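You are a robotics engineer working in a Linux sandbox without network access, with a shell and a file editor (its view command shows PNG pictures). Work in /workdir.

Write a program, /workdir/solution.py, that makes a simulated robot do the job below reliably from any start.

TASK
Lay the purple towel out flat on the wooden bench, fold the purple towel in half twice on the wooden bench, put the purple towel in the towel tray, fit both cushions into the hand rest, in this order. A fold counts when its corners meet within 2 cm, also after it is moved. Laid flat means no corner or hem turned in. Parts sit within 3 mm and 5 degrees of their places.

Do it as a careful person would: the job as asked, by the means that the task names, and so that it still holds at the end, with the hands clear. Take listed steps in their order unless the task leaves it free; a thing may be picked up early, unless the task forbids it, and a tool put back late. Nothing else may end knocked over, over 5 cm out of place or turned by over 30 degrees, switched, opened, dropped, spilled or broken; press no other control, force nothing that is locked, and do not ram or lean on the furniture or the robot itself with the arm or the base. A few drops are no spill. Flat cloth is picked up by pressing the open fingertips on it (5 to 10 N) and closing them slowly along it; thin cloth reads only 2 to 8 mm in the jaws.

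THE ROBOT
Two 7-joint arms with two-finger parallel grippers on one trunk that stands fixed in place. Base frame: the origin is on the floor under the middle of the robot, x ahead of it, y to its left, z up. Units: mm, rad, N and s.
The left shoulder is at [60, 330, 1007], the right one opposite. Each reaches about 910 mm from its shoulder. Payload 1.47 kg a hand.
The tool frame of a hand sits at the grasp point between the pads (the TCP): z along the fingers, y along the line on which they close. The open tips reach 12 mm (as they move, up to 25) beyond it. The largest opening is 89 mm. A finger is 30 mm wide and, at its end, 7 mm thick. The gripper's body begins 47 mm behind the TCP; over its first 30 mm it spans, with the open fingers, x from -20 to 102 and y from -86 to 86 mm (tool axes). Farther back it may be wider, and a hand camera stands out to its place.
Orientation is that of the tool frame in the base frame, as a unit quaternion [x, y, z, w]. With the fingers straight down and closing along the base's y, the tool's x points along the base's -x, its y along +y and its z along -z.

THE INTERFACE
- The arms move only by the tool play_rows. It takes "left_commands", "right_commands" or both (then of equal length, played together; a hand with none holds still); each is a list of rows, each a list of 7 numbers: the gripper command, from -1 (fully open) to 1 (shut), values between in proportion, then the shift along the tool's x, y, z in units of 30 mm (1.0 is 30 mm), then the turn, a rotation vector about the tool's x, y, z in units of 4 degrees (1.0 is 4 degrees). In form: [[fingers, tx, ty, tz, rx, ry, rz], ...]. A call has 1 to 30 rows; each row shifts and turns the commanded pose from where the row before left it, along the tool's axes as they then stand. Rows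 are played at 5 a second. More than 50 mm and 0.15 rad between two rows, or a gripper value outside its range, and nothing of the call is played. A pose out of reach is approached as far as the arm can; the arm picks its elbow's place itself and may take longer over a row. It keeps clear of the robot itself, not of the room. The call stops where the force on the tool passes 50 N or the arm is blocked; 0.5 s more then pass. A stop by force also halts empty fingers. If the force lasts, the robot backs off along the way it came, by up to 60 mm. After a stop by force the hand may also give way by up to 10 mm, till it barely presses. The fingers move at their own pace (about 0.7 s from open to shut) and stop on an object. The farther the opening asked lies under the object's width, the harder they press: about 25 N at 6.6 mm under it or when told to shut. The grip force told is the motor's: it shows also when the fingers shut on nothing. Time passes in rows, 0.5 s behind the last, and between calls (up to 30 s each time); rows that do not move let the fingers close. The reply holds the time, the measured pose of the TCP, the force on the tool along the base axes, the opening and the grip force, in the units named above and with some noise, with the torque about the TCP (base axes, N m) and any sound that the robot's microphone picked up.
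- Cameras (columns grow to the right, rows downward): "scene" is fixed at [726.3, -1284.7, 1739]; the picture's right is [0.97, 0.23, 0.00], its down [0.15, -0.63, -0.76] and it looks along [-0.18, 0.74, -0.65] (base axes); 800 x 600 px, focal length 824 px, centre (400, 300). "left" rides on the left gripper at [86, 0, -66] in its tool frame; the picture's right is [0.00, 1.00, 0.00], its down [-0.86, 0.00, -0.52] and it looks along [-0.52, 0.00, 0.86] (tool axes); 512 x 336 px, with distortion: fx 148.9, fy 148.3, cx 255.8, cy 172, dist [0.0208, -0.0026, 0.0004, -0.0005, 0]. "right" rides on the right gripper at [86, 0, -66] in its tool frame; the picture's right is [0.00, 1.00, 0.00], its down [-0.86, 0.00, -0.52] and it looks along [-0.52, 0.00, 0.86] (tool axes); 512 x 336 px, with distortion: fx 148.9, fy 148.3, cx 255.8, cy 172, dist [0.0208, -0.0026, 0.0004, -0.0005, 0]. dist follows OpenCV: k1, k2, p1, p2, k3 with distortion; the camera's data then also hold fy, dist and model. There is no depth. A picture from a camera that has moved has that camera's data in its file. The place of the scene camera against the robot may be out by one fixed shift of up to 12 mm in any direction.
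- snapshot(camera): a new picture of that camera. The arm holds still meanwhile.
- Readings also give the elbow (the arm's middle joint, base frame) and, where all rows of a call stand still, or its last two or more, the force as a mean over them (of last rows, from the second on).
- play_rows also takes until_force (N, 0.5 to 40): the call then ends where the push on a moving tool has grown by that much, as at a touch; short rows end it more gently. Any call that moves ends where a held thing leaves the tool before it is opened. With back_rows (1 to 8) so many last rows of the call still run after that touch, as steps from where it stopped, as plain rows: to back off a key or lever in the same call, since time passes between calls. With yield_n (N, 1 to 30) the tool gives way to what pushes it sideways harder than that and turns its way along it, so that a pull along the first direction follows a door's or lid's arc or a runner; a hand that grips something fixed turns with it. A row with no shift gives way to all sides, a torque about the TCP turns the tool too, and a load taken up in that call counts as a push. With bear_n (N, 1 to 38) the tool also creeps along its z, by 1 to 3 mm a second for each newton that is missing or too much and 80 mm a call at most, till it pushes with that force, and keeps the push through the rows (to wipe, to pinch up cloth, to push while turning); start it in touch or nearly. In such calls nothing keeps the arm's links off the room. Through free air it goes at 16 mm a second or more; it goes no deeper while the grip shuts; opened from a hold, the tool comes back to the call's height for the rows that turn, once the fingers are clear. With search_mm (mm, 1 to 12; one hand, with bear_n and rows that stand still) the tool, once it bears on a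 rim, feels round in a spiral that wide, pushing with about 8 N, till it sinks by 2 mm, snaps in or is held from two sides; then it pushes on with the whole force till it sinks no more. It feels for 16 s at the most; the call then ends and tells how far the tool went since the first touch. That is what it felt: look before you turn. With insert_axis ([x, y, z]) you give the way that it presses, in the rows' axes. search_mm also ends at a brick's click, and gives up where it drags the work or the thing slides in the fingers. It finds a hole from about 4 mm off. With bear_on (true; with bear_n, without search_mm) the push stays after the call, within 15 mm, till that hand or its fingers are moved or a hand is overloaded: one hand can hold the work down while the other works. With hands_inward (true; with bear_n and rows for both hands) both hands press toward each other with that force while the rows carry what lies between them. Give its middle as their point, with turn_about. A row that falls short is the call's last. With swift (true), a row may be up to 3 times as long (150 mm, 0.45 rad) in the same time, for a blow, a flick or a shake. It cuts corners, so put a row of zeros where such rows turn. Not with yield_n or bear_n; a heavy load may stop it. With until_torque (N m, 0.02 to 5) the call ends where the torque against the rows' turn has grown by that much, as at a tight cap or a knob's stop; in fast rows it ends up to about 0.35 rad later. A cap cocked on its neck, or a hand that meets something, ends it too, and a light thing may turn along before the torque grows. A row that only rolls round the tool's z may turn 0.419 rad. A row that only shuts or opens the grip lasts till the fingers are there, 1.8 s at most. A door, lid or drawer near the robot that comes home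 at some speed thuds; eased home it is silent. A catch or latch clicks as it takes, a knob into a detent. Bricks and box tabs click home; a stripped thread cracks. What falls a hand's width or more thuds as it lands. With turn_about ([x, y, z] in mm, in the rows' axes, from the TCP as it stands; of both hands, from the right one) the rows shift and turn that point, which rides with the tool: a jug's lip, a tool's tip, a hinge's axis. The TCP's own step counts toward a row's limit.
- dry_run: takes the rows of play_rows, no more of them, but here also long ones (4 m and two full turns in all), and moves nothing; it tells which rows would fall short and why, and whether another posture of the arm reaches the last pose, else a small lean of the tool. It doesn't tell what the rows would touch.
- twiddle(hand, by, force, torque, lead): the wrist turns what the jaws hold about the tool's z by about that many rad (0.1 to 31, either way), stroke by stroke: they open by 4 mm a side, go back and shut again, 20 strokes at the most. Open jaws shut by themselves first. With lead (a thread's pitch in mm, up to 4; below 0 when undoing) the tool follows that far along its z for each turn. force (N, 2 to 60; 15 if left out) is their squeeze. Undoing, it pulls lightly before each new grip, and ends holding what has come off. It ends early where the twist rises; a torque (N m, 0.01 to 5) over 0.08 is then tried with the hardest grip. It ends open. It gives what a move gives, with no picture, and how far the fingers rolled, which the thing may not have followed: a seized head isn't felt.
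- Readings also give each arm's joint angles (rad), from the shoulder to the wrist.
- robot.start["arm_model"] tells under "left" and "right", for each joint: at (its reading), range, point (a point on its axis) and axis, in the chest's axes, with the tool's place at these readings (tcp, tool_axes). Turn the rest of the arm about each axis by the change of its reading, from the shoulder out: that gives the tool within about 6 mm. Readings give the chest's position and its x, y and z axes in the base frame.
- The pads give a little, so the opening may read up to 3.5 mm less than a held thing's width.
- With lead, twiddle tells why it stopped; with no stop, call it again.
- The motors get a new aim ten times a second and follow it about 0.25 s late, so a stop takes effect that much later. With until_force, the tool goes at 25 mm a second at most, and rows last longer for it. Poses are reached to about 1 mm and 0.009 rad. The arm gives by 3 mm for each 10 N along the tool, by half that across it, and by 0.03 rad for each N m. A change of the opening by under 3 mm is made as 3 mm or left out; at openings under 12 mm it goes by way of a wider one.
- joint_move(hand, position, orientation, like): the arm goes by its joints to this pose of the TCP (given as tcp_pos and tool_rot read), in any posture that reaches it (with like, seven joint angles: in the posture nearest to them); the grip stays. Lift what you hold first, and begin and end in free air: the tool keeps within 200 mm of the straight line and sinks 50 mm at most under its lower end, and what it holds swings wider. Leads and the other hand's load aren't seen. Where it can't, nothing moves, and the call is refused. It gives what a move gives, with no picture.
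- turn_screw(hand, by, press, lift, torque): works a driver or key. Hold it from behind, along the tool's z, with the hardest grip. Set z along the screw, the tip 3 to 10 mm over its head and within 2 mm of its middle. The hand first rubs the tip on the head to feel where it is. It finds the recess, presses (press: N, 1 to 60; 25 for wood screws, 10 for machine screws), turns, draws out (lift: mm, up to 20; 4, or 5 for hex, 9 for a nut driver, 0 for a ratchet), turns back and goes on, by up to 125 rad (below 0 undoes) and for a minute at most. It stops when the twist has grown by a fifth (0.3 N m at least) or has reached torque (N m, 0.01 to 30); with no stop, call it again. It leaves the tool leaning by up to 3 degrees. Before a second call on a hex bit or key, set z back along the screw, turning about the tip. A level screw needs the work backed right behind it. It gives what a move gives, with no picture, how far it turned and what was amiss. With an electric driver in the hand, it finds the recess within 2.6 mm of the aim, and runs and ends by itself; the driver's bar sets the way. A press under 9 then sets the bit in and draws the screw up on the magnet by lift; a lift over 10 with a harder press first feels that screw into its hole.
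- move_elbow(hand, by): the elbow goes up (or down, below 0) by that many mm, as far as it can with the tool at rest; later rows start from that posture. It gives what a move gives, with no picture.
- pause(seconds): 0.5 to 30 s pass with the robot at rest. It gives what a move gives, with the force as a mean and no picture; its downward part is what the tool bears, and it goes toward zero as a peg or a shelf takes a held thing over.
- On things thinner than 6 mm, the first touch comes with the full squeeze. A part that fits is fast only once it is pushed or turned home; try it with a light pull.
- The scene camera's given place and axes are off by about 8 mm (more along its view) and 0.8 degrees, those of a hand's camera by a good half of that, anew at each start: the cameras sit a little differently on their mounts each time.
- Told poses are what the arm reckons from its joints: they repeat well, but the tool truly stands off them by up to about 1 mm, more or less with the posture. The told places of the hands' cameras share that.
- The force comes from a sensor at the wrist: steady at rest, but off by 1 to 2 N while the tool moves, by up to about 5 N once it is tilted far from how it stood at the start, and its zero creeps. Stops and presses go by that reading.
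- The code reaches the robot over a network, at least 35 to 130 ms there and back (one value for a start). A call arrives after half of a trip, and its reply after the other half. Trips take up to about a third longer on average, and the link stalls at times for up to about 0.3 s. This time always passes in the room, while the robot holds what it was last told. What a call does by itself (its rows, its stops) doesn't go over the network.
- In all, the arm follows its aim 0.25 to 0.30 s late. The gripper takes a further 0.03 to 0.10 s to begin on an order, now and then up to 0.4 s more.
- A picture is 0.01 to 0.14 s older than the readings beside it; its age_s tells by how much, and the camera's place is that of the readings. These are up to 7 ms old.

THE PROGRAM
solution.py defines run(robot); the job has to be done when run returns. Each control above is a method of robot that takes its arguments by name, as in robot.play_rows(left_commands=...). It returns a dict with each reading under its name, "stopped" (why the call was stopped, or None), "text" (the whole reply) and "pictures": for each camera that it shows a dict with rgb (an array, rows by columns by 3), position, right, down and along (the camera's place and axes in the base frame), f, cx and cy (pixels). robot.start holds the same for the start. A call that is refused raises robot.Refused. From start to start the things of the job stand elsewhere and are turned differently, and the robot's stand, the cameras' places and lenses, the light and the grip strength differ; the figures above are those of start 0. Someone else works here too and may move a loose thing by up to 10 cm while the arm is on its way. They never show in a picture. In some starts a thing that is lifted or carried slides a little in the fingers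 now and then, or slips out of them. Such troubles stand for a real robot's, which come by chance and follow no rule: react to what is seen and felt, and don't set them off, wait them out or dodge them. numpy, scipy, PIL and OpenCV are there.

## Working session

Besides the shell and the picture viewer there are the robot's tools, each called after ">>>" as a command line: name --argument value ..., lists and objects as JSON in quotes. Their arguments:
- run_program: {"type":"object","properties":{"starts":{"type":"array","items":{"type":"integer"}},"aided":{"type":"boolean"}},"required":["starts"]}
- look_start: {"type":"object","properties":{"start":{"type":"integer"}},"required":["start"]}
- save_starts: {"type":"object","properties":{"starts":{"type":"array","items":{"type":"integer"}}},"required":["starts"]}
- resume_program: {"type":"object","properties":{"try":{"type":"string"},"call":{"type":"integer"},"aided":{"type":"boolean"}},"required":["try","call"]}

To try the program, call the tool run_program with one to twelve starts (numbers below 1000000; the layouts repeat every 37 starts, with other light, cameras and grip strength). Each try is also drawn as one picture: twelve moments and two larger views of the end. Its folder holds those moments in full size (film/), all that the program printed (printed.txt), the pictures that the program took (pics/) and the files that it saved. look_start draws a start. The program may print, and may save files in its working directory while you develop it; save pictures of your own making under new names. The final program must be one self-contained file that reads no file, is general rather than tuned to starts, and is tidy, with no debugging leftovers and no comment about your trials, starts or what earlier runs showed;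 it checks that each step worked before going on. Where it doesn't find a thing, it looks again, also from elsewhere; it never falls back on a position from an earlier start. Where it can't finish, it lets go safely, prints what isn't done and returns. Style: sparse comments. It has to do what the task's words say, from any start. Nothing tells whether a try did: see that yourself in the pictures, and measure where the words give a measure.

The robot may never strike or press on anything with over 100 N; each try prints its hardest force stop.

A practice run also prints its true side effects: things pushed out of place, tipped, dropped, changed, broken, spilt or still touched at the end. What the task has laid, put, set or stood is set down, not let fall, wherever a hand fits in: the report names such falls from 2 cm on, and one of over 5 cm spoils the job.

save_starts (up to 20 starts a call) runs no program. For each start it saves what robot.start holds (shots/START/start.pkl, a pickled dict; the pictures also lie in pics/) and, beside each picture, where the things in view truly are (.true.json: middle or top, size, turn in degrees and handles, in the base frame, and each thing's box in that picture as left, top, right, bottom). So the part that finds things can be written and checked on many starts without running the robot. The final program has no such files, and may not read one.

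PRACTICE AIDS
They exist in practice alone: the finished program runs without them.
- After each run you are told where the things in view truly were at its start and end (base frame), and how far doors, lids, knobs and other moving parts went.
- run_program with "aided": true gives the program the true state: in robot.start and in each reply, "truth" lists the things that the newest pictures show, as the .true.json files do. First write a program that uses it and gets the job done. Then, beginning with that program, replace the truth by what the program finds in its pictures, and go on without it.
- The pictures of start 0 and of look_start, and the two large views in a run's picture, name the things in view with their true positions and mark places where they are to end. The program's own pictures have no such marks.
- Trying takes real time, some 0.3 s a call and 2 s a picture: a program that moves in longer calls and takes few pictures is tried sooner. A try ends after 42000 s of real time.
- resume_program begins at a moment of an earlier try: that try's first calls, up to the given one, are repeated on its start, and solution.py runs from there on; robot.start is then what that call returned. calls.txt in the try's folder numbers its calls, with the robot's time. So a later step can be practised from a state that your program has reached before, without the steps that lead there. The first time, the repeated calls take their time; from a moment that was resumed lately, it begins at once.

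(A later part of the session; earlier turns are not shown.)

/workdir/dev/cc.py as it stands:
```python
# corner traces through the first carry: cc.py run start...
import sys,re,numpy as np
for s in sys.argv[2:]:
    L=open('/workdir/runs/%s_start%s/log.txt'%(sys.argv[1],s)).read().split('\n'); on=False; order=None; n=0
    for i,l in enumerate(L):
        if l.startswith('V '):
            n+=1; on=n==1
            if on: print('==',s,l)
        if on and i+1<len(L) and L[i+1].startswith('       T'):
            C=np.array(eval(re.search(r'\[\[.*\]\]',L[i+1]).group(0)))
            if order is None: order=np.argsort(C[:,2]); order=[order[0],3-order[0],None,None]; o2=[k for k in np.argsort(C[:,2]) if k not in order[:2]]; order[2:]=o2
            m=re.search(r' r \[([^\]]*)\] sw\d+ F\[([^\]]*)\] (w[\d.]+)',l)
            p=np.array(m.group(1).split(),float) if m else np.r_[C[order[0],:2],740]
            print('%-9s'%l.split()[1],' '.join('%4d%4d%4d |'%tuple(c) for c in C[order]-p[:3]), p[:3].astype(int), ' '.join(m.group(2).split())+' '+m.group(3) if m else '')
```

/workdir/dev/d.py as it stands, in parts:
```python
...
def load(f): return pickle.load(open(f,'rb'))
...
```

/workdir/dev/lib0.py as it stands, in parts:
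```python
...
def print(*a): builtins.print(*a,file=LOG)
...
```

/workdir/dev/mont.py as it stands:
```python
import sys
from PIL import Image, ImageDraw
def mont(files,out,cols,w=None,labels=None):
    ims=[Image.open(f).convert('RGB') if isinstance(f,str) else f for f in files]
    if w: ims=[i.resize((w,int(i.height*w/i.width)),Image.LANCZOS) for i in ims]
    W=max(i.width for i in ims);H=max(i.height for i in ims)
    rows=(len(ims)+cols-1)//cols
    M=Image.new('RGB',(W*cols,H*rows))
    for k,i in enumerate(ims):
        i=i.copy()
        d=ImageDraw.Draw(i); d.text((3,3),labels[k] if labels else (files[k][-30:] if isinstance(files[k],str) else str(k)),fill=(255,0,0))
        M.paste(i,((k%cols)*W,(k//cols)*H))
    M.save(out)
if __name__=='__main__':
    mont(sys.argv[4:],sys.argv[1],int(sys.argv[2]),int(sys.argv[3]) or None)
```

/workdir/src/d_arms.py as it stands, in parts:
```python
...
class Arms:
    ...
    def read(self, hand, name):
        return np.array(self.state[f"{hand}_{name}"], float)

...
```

```bash
cd /workdir; cat src/i_cushions.py dev/e7.py dev/mock.py dev/views.py
```

```text
SEAT = REST[2] - 8.5
CARRY = SEAT + CUSHION[2] + 14


class Grip:
    """A way to move a level cushion between two places: held across or lengthwise, the fingers leaning along their pads."""

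    def __init__(self, top, places, lengthwise, lean, sides):
        self.top, self.places, self.lengthwise, self.lean, self.sides = top, list(places), lengthwise, lean, sides
        self.width = CUSHION[1 - lengthwise] - 4
        self.opening = min(self.width + 17, OPEN)
        self.offset = np.zeros(2)

    def pose(self, end, base=None, above=0.0):
        """The hand's pose at the first or the second place, with the cushion's base this high over the bench."""
        box = self.places[end]
        base = box.height - PAD_LEVEL if base is None else base
        turn = wrist_turn("right", box.middle, box.turn + 90 * self.lengthwise + self.sides[end], 360)
        level = self.top + base + above + 16 + 9 * np.sin(np.radians(self.lean)) + self.offset[1]
        at = pose(raised(box.middle - ray(turn) * self.offset[0], level), turn, ray(turn) * self.lean)
        return shifted(at, -frame(at)[:, 2] * tip_length(self.width))

    def cost(self, others):
        half, tip = self.opening / 2, tip_length(self.opening)
        hull = [(x * wide, half + out, tip - back) for wide, out, back in ((15, 7, 0), (9, 14, 18), (9, 24, 48)) for x in (-1, 1)]
        hull = np.array(hull + [(-20, half + 42, -47), (20, half + 42, -47), (102, 25, -47), (-42, 40, -77)])
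        hull = np.vstack([hull, hull * (1, -1, 1)])
        cost = self.lean + 15 * self.lengthwise
        for end, place in enumerate(self.places):
            at, high = self.pose(end), self.pose(end, CARRY)
            points = at[:3] + hull @ frame(at).T
            for box in others:
                if box is not place and box.height > place.height - 10:
                    cost += 5 * np.maximum(5 - box.gap(points[:, :2]), 0) @ (points[:, 2] < self.top + box.height + 10)
            twist = abs(high[3] - heading("right", high))
            cost += 40 * max(3 - slack("right", high), 0) + 0.03 * twist + 3 * max(twist - 125, 0)
        return cost


class Fitter:
    """Seats the cushions in the hand rest."""

    def __init__(self, cell, tray):
        self.cell, self.tray = cell, tray
        self.rest = self.home = None
        self.seated = []

    def lying(self, view):
        """The cushions on top of the rest."""
        found = cushions_in(view, self.cell.top, SEAT)
        return [cushion_at(view, self.cell.top, box) for box in found if self.rest.gap(box.middle) < 5]

    def loose(self, view):
        """All that shows of cushions on the bench, and those of them that show whole."""
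        cell, spots = self.cell, [self.rest.middle - (110, 0)] + OVERVIEWS
        while True:
            eye, shrink = view.place[:2], 1 - SEAT / (view.place[2] - cell.top - PAD_LEVEL)
            found = [box for box in cushions_in(view, cell.top, 0) if self.rest.gap(eye + (box.middle - eye) * shrink) > 5]
            whole = [box for box in found if (np.abs(box.size - CUSHION[:2] - 3) < 11).all()]
            keep_pic("loose")  # dev
            if whole:
                return found, whole
            if not spots:
                raise Unfinished("no cushion is in sight that lies pad up")
            view = cell.look("right", spots.pop(0), 300)

    def take(self, cushions, goal, others):
        """Picks up the cushion that is easiest to bring to the goal; gives the grip, or None if it is not in the hand."""
        cell = self.cell
        ways = product(cushions, (0, 1), range(0, 46, 5), product((0, 180), repeat=2))
        grip = min((Grip(cell.top, (box, goal), *way) for box, *way in ways), key=lambda grip: grip.cost(others))
        note("grip", grip.lengthwise, grip.lean, grip.sides, round(grip.cost(others)))  # dev
        cell.jaws["right"] = OPEN
        cell.travel({"right": grip.pose(0, above=75)})
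        seen = cushion_at(cell.picture("right"), cell.top, grip.places[0])
        keep_pic("hover")  # dev
        note("seen", seen.middle, round(seen.turn, 1), round(seen.fit, 2), grip.places[0].own(seen.middle))  # dev
        if seen.fit < 0.5:
            return None
        grip.places[0], cell.jaws["right"] = seen, grip.opening
        if cell.move({"right": grip.pose(0, above=45)}, 8) and cell.move({"right": grip.pose(0)}, until_force=8):
            cell.grip(["right"], grip.width - 12)
        note("closed")  # dev
        if self.holds(grip):
            # Leaning fingers push the cushion ahead a little as they shut.
            grip.offset = np.array([grip.lean / 20 + 0.7 * grip.lengthwise, self.height(grip, 0)])
            cell.move({"right": grip.pose(0, CARRY)}, 25)
            return grip
        self.release(grip)

    def holds(self, grip):
        return -9 < self.cell.width("right") - grip.width < 3

    def release(self, grip):
        self.cell.grip(["right"], grip.width + 7)
        self.cell.shift(["right"], [0, 0, 30], 10)
        note("released")  # dev

    def lower(self, grip, end):
        """Carries the cushion over one of its places and down till it touches; gives how high it then is over that place."""
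        cell = self.cell
        cell.move({"right": [grip.pose(end, CARRY), grip.pose(end, above=24)]}, 25)
        note("above")  # dev
        if self.holds(grip):
            cell.move({"right": grip.pose(end, above=-9)}, 3, until_force=4)
        note("touch", round(self.height(grip, end), 1))  # dev
        note("touch")  # dev
        return self.height(grip, end)

    def height(self, grip, end):
        return self.cell.at("right")[2] - grip.pose(end)[2]

    def insert(self, grip):
        """Lowers the cushion into its pocket, feeling for it if it meets the rim; if that fails, takes it back."""
        cell = self.cell
        if 3.5 < self.lower(grip, 1) < 20 and self.holds(grip):
            down = frame(cell.at("right")).T @ (0, 0, -1)
            cell.grip(["right"], *[cell.jaws["right"]] * 3, bear_n=9, search_mm=6, insert_axis=down.tolist())
            note("search", round(self.height(grip, 1), 1))  # dev
            note("search")  # dev
        if not -6 < self.height(grip, 1) < 5.5 and self.holds(grip):
            cell.move({"right": grip.pose(1, CARRY)}, 25)
            self.lower(grip, 0)
        self.release(grip)

    def sits(self, cushion, pockets):
        """Presses a cushion home with the shut fingers and feels from its height whether it is in."""
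        if any(norm(cushion.middle - place) < 6 for place in self.seated):
            return True
        if all(norm(cushion.middle - pocket.middle) > 14 for pocket in pockets):
            return False
        cell, way = self.cell, heading("right", cushion.middle)
        for lean in range(0, 46, 5):
            edge = 15 * ray(-lean) * (lean > 0)
            home = cell.over(cushion.middle + ray(way) * edge[0], SEAT + CUSHION[2] - edge[1], way, ray(way) * lean)
            if slack("right", shifted(home, [0, 0, 30])) > 3:
                break
        cell.jaws["right"] = 0
        cell.travel({"right": shifted(home, [0, 0, 25])})
        cell.move({"right": shifted(home, [0, 0, -12])}, 3, until_force=10)
        proud = cell.at("right")[2] - home[2] + 0.3 * cell.read("right", "contact_force")[2]
        note("proud", round(proud, 1), lean)  # dev
        note("pressed")  # dev
        cell.shift(["right"], [0, 0, 30], 15)
        if -8 < proud < 3:
            self.seated.append(cushion.middle)
        return -8 < proud < 3

    def fit(self):
        cell = self.cell
        for _ in range(P.get("rounds", 12)):
            rest, view = cell.locate(rest_in, "hand rest", REST[2] + 170, self.rest and self.rest.middle)
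            self.rest = rest
            pockets = [Box(rest.middle + side * POCKET_STEP * ray(rest.turn), rest.turn, POCKET, SEAT + PAD_LEVEL) for side in (-1, 1)]
            lying = self.lying(view)
            note("pockets", rest.middle, round(rest.turn, 1), round(rest.fit, 2), [(rest.own(f.middle), round(wrap(f.turn - rest.turn, 180), 1), round(f.fit, 2)) for f in lying])  # dev
            keep_pic("rest")  # dev
            others = lying + [self.tray, Box(rest.middle, rest.turn, REST[:2] + (0, 8), REST[2])]
            astray = [cushion for cushion in lying if not self.sits(cushion, pockets)]
            if astray:
                grip = self.take(astray, self.home, others)
                if grip:
                    self.lower(grip, 1)
                    self.release(grip)
            elif len(lying) == 2:
                return True
            else:
                free = [pocket for pocket in pockets if all(pocket.gap(cushion.middle) > 0 for cushion in lying)]
                found, whole = self.loose(view)
                grip = self.take(whole, max(free, key=lambda pocket: norm(pocket.middle - SHOULDER["right"][:2])), others + found)
                if grip:
                    self.home = grip.places[0]
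                    self.insert(grip)
        return False
def run(robot):
    P.update(things=1)
    cell = Cell(robot)
    try:
        tray,_=cell.locate(tray_in,'tray',330)
        log('tray',tray.middle,tray.turn,tray.fit,thing('towel tray'))
        log('FITTED',Fitter(cell,tray).fit())
    except Exception:
        log(traceback.format_exc())
    note('end')
exec(open('/workdir/dev/d.py').read())
np.set_printoptions(precision=0, suppress=True, linewidth=200, legacy='1.25')
DEV={'pic':None,'truth':None}
def keep(*a): pass
snap=shot=note_towel=keep_pic=keep
class Mock:
    class Refused(Exception): pass
    def __init__(s):
        s.start=load('/workdir/shots/0/start.pkl'); s.st=dict(s.start); s.held=4.0; s.reset(); s.turn={h:0. for h in HANDS}; s.slip=None
    def reset(s): s.slack={h:1e9 for h in HANDS}; s.near=1e9; s.rows=0; s.roll=0; s.ymax=0; s.low=1e9
    def snapshot(s,camera): return {'pictures':{camera:s.start['pictures'][camera]}}
    def joint_move(s,**k): return s.st
    move_elbow=joint_move
    def play_rows(s,**k):
        s.st=dict(s.st,stopped=None); n=max(len(k.get(h+'_commands',[])) for h in HANDS); assert 1<=n<=30
        for i in range(n):
            s.rows+=1; W={}
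            for h in HANDS:
                R=Rotation.from_quat(s.st[h+'_tool_rot']); p=np.array(s.st[h+'_tcp_pos'])
                if h+'_commands' in k:
                    r=np.array(k[h+'_commands'][i]); assert norm(r[1:4])*30<=50 and np.radians(norm(r[4:])*4)<=0.15,r
                    p=p+R.apply(r[1:4]*30); R=R*Rotation.from_rotvec(r[4:]*4,degrees=True)
                    s.st[h+'_tcp_pos']=p; s.st[h+'_tool_rot']=R.as_quat()
                    s.st[h+'_gripper_width']=max((1-r[0])/2*89,0 if s.slip==h and p[2]>900 else s.held)
                M=R.as_matrix(); s.turn[h]+=wrap(bearing(M[:2,0])-s.turn[h]); roll=s.turn[h]-heading(h,p)
                s.st[h+'_joint angles']=[0,0,0,0,0,0,np.radians(roll)*SIDE[h]]; s.roll=max(s.roll,abs(roll))
                s.slack[h]=min(s.slack[h],slack(h,s.cell.at(h))); slack(h,s.cell.at(h))<5 and print(h,s.cell.at(h)); W[h]=np.array([p,p-100*M[:,2],p-247*M[:,2],p+M@LENS])
                s.low=min(s.low,min((p+M@[a*15,b*(s.st[h+'_gripper_width']/2+7),tip_length(s.st[h+'_gripper_width'])])[2] for a in (-1,1) for b in (-1,1)))
            s.near=min(s.near,norm(W['left'][:,None]-W['right']).min()); s.ymax=max(s.ymax,W['left'][2,1])
        return s.st
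def fresh(py=0):
    m=Mock(); c=Cell(m); m.cell=c; c.top=740.; c.place[1]=py; c.swivel=lambda h:0
    for h in HANDS: m.turn[h]=c.at(h)[3]
    c.look('left',(480,50),380); m.reset(); return m,c
def report(m,*a): print(*a,'slack',[int(v) for v in m.slack.values()],'near %d rows %d roll %d ymax %d low %d'%(m.near,m.rows,m.roll,m.ymax,m.low))
if __name__=='__main__':
  for f in sys.argv[1:]:
    p,t,mm=load(f); tw=towel_in(View(p,mm),745)
    for py,slip in ((0,None),(110,None),(0,'left'),(0,'right')):
        m,c=fresh(py); k=Folder(c); k.heaped=f.endswith('01.pkl'); m.slip=slip
        k.open_up(tw); report(m,f[5:],py,slip,k.spreads)
  for py in (0,110):
    m,c=fresh(py); k=Folder(c); C=np.array([[425,200],[425,-200],[705,-200],[705,200.]])+(0,py)
    k.fold_forward(C); report(m,'fold1'); m.reset(); C[2:,0]=565; k.fold_across(C); report(m,'fold2'); C[[0,3],1]=py
    for mid in ((378,-354),(506,-558),(378,-558),(506,-354)):
        m.reset(); m.held=15; k.carry(C,Box(mid,8,TRAY[:2],22)); report(m,'carry',mid)
exec(open('/workdir/dev/d.py').read())
import re
# usage: views.py cols width rundir...   (one row per run, labelled with the op that followed)
ims=[];labs=[];cols=int(sys.argv[1])
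for d in sys.argv[3:]:
    fs=sorted(glob.glob(d+'/v[0-9][0-9].pkl')) if not d.endswith('.pkl') else [d]
    for f in fs:
        p,t,m=load(f); v=View(p,m); tw=towel_in(v,745)
        if tw is None: continue
        L=open(os.path.dirname(f)+'/log.txt').read().split('look '+f[-7:-4])[1].split(' look v')[0]
        op=re.search(r'\* (drag|spread) .*',L); pts=[]; lab=''
        if op:
            l=op.group(0); pts=[np.array(x.replace(',',' ').split(),float) for x in re.findall(r'\[([-\d., ]+)\]',l)]
            if 'drag' in l: pts=pts[:1]; lab='drag'+l[7].upper()+('' if l.endswith('True') else '^')
            else: lab='spr'+('S' if ' 280.0 ' in l else '')+('F' if l.endswith('True') else '')
        im=draw(tw,t,extra=pts); c=Image.new('RGB',(500,420)); c.paste(im,((500-im.width)//2,(420-im.height)//2))
        ims.append(c); labs.append(f[14 if f[0]=='/' else 9:-4].replace('start','')+' %s %s'%(lab,tw.middle.astype(int)))
    while len(fs)>1 and len(ims)%cols: ims.append(Image.new('RGB',(500,420))); labs.append('')
mont(ims,'/workdir/view/a.png',cols,int(sys.argv[2]),labs)
```

```bash
cd /workdir; python3 dev/cc.py 021 9 16 30 12 1 20; cat dev/d.py | head -40
```

```text
== 9 V {'depth': 66, 'inner': 12, 'aside': 25, 'end': [1, 2]}
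down       -40 -12 -17 |  -41 -14 -10 |  -43 -22  -3 |  -38  -2   9 | [ 464 -175  761] -0.3 -0.1 4.5 w82.5
scooped    -37  -2 -25 |  -37  -9 -17 |  -37 -13 -12 |  -33  -1  23 | [ 464 -155  770] 0. -1.7 5.1 w21.1
shut       -37   1 -24 |  -38  -6 -17 |  -38 -10 -11 |  -34  -1  23 | [ 466 -155  771] 0.7 -2.1 8.4 w14.8
hang       -37   0 -23 |  -39  -6 -14 |  -39 -10  -8 |  -33   2  24 | [465 -55 962] 0.5 0. -1.6 w13.6
above      -37  -2 -24 |  -38  -8 -15 |  -38 -11  -8 |  -33   2  24 | [465  13 972] 0.6 0. -1.7 w13.6
in         -38   1 -24 |  -39  -6 -15 |  -39 -10  -9 |  -33   0  24 | [ 464 -119  780] 0.5 0.9 1.5 w13.6
released   -36  13-105 |  -37   3-102 |  -37  -4 -99 |  -34   8 -80 | [ 463 -166  848] 0.2 0.3 -0.9 w50.0
look         0   0   3 |   -1 -10   6 |   -1 -18   9 |    2  -5  28 | [ 427 -153  740] 
== 16 V {'depth': 54, 'inner': 6, 'aside': 25, 'end': [1, 2]}
down       -45 -10 -21 |  -42 -12 -13 |  -42 -18  -6 |  -35   1   8 | [ 456 -166  764] -1.7 2.9 9.6 w72.4
scooped    -34  -4 -18 |  -33 -16 -16 |  -35 -16   1 |  -29   2  17 | [ 459 -153  771] -1.6 -4. 16.9 w24.0
shut       -35  -1 -17 |  -33 -13 -16 |  -37 -12   1 |  -30   8  18 | [ 460 -152  772] -0.6 -2.6 17.5 w17.2
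hang       -35   0 -18 |  -34  -9 -17 |  -38 -10   0 |  -29   5  18 | [456 -45 970] 0.3 0.5 -0.6 w14.4
above      -35  -2 -19 |  -34 -12 -18 |  -37 -12  -1 |  -30   5  18 | [465  12 985] 0. 0.3 -0.8 w14.4
in         -34  -1 -25 |  -33 -10 -22 |  -35 -15  -2 |  -30   3  18 | [ 465 -130  780] 0.2 1.4 2.4 w14.4
released   -40  33-100 |  -39  17-103 |  -39  10-101 |  -34  16 -83 | [ 464 -178  847] 0.2 0.3 -0.4 w49.6
look         0   0   7 |    1 -16   4 |    1 -23   6 |    6 -17  24 | [ 424 -145  740] 
== 12 V {'depth': 66, 'inner': 12, 'aside': 0, 'end': [0, 3]}
down       -59-173 -18 |  -54-167 -11 |  -54-182  -6 |  -48-163  10 | [486  -5 761] -1. 0. 3.6 w82.8
scooped    -61-150 -27 |  -56-145 -20 |  -55-160 -15 |  -49-140   1 | [488 -25 770] -0.2 1.2 4.2 w24.0
shut       -62-150 -28 |  -57-145 -21 |  -56-160 -16 |  -49-140   0 | [489 -25 771] -0.7 1.5 5.8 w18.4
hang       -60 -13-178 |  -53 -36-165 |  -52 -49-164 |  -52 -56-137 | [ 494 -125  962] 0.1 -0.1 -0.5 w15.6
above      -57  -8-180 |  -50 -28-167 |  -51 -35-168 |  -52 -46-141 | [ 490 -123  970] 0. 0.1 -0.2 w15.6
in         -58-120 -37 |  -54-146 -36 |  -54-150 -32 |  -62-130  -1 | [491   9 780] 0. -0.7 1.9 w15.6
released   -57-166-106 |  -53-192-106 |  -53-196-101 |  -61-178 -69 | [490  55 849] -0.4 -0.1 0. w50.0
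look         0   0   3 |    4 -26   3 |    4 -30   8 |   -4 -12  40 | [ 433 -111  740] 
== 20 V {'depth': 66, 'inner': 8, 'aside': 0, 'end': [1, 2]}
down       -67  -9 -17 |  -66  -3 -11 |  -66 -22  -8 |  -63  -3   2 | [ 494 -150  761] 0. 0.4 5.4 w82.7
scooped    -49  -9 -12 |  -51  -4  -7 |  -47 -28 -24 |  -56 -12  15 | [ 497 -131  770] -0.1 -2. 10.3 w23.8
shut       -42 -15 -13 |  -49  -7  -6 |  -41 -27 -17 |  -52  -7  26 | [ 497 -128  772] -0.2 2.4 11.9 w12.9
hang       -52 -21 -37 |  -46 -17 -30 |  -38 -27 -17 |  -57   6  29 | [502 -35 957] 1.1 -0.3 -0.8 w11.7
above      -51 -26 -38 |  -42 -24 -32 |  -34 -32 -16 |  -57   2  28 | [490  13 970] 1.2 -0.1 -0.9 w11.7
in         -61  10 -35 |  -38 -18 -37 |  -33 -28 -22 |  -55 -10  24 | [ 490 -120  780] 0.9 0.1 0.2 w11.3
released   -63  56-105 |  -46  14-104 |  -54  -3-105 |  -63  15 -87 | [ 490 -167  848] 1. -0.2 -0.7 w49.5
look         0   0   3 |   17 -42   4 |    9 -60   3 |    0 -41  21 | [ 427 -111  740] 
import sys,glob,pickle,os,json
sys.path.insert(0,'/workdir/dev')
for f in sorted(glob.glob('/workdir/src/[a-y]_*.py')): exec(compile(open(f).read(),f,'exec'))
P={}
def note(*a): pass
from PIL import Image
from mont import mont
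np.set_printoptions(precision=2, suppress=True, linewidth=200)
def load(f): return pickle.load(open(f,'rb'))
def rect(v,c,half,z,res=0.5,yaw=0):
    hx,hy=(half,half) if np.isscalar(half) else half
    a,b=np.meshgrid(np.arange(-hx,hx,res),np.arange(hy,-hy,-res))
    Q=raised(np.array(c[:2])+a[...,None]*ray(yaw)+b[...,None]*ray(yaw+90),z)
    uv=v.project(Q).astype(np.float32)
    return np.clip(cv2.remap(v.rgb,uv[...,0],uv[...,1],cv2.INTER_CUBIC),0,255).astype(np.uint8)
def thing(t,n): return [o for o in t if o['name']==n]
def draw(t,truth=None,size=None,extra=()):
    pl=t.plan; im=np.clip(pl.rgb,0,255).astype(np.uint8)
    k=1.0
    im=np.ascontiguousarray(im[::-1,::-1]); H,W=im.shape[:2]
    def px(p): q=(np.array(p[:2])-pl.low)/pl.cell; return int(round(W-1-q[1])),int(round(H-1-q[0]))
    for p in t.line[::2]:
        x,y=px(p); im[np.clip(y,0,H-1),np.clip(x,0,W-1)]=(255,0,0)
    for tp in t.tips:
        cv2.circle(im,px(tp.point),3,(0,255,0),1)
        if tp.sure>0.2: cv2.line(im,px(tp.point),px(tp.point+tp.hems[tp.long]*60*tp.sure),(0,160,0),3)
        cv2.putText(im,'%.2f %d'%(tp.grade,tp.angle),tuple(np.add(px(tp.point+tp.out*18),(-25,0)).tolist()),0,0.4,(0,0,0),1,cv2.LINE_AA)
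        cv2.putText(im,'%d %d'%tuple(tp.runs),tuple(np.add(px(tp.point+tp.out*18),(-25,12)).tolist()),0,0.35,(0,0,120),1,cv2.LINE_AA)
    if truth:
        for o in thing(truth,'purple towel'):
            for i,c in enumerate(o['own_corners']):
                cv2.drawMarker(im,px(c),(0,0,255),cv2.MARKER_CROSS,7); cv2.putText(im,str(i),px(c),0,0.4,(0,255,255),1)
    for p in extra: cv2.circle(im,px(p),12,(255,255,0),4)
    return Image.fromarray(im)
```

```bash
cd /workdir; python3 - <<'E'
import json,glob,numpy as np
for s in range(37):
    T={}
    for f in glob.glob('shots/%d/pics/*.true.json'%s):
        d=json.load(open(f)); L=d if isinstance(d,list) else d.get('things',d)
        for o in L:
            T.setdefault(o['name'],set()).add((int(o['centre'][0]),int(o['centre'][1]),int(o.get('yaw',0))))
    if s==0: print(T.keys())
    print(s,*[sorted(T.get(k,[])) for k in ('towel tray','hand rest','cushion')])
E
```

```text
Traceback (most recent call last):
  File "<stdin>", line 7, in <module>
KeyError: 'centre'
```

```bash
cd /workdir; ls runs/021_start9 runs/021_start16 | head -80; python3 - <<'E'
import json,glob
f=glob.glob('/workdir/shots/0/pics/*.true.json')[0]
print(open(f).read()[:1500])
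E
```

```text
runs/021_start16:
calls.txt
film
film.png
hang.pkl
log.txt
mid1left.pkl
mid1right.pkl
mid2left.pkl
mount.pkl
pics
printed.txt
s01_shut.png
s02_hang.png
s03_up.png
s04_shut.png
s05_hang.png
s06_up.png
s07_shut.png
s08_hang.png
s09_up.png
solution.py
v01.pkl
v02.pkl
v03.pkl
v04.pkl
v05.pkl
v06.pkl
v07.pkl
v08.pkl
v09.pkl

runs/021_start9:
calls.txt
film
film.png
hang.pkl
log.txt
mid1left.pkl
mid1right.pkl
mid2left.pkl
mount.pkl
pics
printed.txt
s01_shut.png
s02_hang.png
s03_up.png
s04_shut.png
s05_hang.png
s06_up.png
solution.py
v01.pkl
v02.pkl
v03.pkl
v04.pkl
v05.pkl
v06.pkl
v07.pkl
v08.pkl
v09.pkl
v10.pkl
{"time_s": 0.0, "things": [{"name": "purple towel", "centre": [491.0, 141.0, 762.0], "corners": [[407.0, 194.0, 743.0], [479.0, 48.0, 759.0], [607.0, 109.0, 743.0], [512.0, 242.0, 760.0]], "top_z": 807.0, "own_corners": [[407.0, 194.0, 743.0], [494.0, 86.0, 743.0], [607.0, 109.0, 743.0], [438.0, 219.0, 755.0]], "lies_open": 0.26, "box": [407, 161, 494, 234]}, {"name": "wooden bench", "top": [730.0, -145.0, 740.0], "size": [1350.0, 800.0], "yaw": 90.0}, {"name": "mani tray", "top": [500.0, -501.0, 744.0], "size": [208.0, 258.0], "yaw": -94.0}, {"name": "hand rest", "centre": [845.0, -401.0, 769.0], "size": [188.0, 84.0, 58.0], "yaw": -79.0, "tilt": 0, "foot_top_z": [740.0, 798.0], "box": [567, 359, 641, 473]}, {"name": "cushion", "centre": [708.0, -434.0, 756.0], "size": [81.0, 53.0, 33.0], "yaw": -70.0, "tilt": 0, "foot_top_z": [740.0, 773.0], "box": [489, 397, 534, 450]}, {"name": "cushion", "centre": [711.0, -568.0, 756.0], "size": [81.0, 53.0, 33.0], "yaw": -34.0, "tilt": 0, "foot_top_z": [740.0, 773.0], "box": [469, 464, 535, 527]}, {"name": "towel tray", "centre": [500.0, -501.0, 751.0], "size": [220.0, 270.0, 22.0], "yaw": -94.0, "tilt": 0, "foot_top_z":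 [740.0, 762.0], "box": [263, 364, 470, 512]}]}
```

```bash
cd /workdir; python3 - <<'E'
import json,glob,numpy as np
for s in range(37):
    L=json.load(open(glob.glob('shots/%d/pics/*scene*.true.json'%s)[0]))['things']
    g=lambda n:[(int(o['centre'][0]),int(o['centre'][1])) for o in L if o['name']==n]
    t=g('towel tray')[0]
    print(s,t,*[(a-t[0],b-t[1]) for a,b in g('hand rest')+g('cushion')],end=' | ' if s%2 else '\n')
E
python3 dev/mont.py view/a.png 3 1500 runs/021_start9/s0[123]*.png runs/021_start16/s0[123]*.png
```

```text
0 (500, -501) (345, 100) (208, 67) (211, -67)
1 (450, -440) (286, 30) (183, 29) (195, -102) | Traceback (most recent call last):
  File "<stdin>", line 5, in <module>
IndexError: list index out of range
```

View /workdir/view/a.png

```text
read_image /workdir/view/a.png failed: ret.returncode=1, ret.stderr=b'convert: the picture is 4500x1968 pixels; each side may be at most 4096\n'
```

```bash
cd /workdir; python3 - <<'E'
import json,glob,numpy as np
for s in range(37):
    L=json.load(open(glob.glob('shots/%d/pics/*scene*.true.json'%s)[0]))['things']
    g=lambda n:[(int(o['centre'][0]),int(o['centre'][1])) for o in L if o['name']==n]
    if not g('towel tray'): continue
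    t=g('towel tray')[0]
    print(s,t,*[(a-t[0],b-t[1]) for a,b in g('hand rest')+g('cushion')],end=' | ' if s%2==0 else '\n')
E
python3 dev/mont.py view/a.png 3 512 runs/021_start9/s0[123]*.png runs/021_start16/s0[123]*.png
```

```text
0 (500, -501) (345, 100) (208, 67) (211, -67) | 1 (450, -440) (286, 30) (183, 29) (195, -102)
3 (404, -390) (294, 16) (193, 75) (185, -70)
4 (464, -558) (286, 86) (181, 78) (179, -30) | 5 (399, -451) (323, -65) (218, 30) (203, -88)
6 (504, -473) (342, 65) (188, 105) (189, -42) | 7 (450, -390) (344, -75) (198, 50) (208, -70)
8 (450, -440) (306, -42) (200, 57) (198, -83) | 9 (487, -515) (348, 91) (202, 47) (211, -65)
10 (466, -504) (291, -26) (187, 64) (189, -65) | 11 (403, -486) (341, 40) (189, 74) (198, -51)
12 (398, -410) (330, 75) (197, 80) (205, -87) | 13 (438, -467) (349, 8) (194, 107) (202, -20)
14 (405, -377) (299, 18) (192, 87) (195, -73) | 15 (387, -527) (359, 131) (199, 100) (243, -72)
16 (402, -545) (331, -95) (206, 79) (212, -36) | 17 (407, -512) (333, 66) (188, 82) (188, -38)
19 (444, -371) (341, 97) (234, 72) (237, -74)
20 (449, -532) (342, -40) (189, 70) (200, -33) | 21 (399, -468) (344, -24) (223, 123) (198, -52)
23 (398, -441) (323, -80) (192, 96) (223, -35)
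24 (455, -467) (339, 9) (195, 89) (216, -48) | 25 (459, -466) (321, 83) (204, 95) (191, -62)
26 (452, -517) (317, 70) (192, 137) (212, -58) | 27 (410, -501) (290, 71) (198, 82) (192, -86)
28 (378, -513) (364, 112) (221, 84) (232, -63) | 29 (451, -532) (342, 23) (195, 93) (193, -110)
30 (398, -371) (306, 81) (190, 130) (190, -52) | 31 (390, -513) (347, 114) (215, 131) (231, -63)
32 (400, -490) (336, -32) (203, 107) (188, -62) | 33 (506, -354) (332, -22) (219, 82) (213, -33)
34 (485, -363) (353, 122) (196, 113) (228, -57) | 35 (400, -450) (339, -48) (205, 86) (188, -32)
36 (378, -459) (368, 102) (222, 118) (248, -89) | 
```

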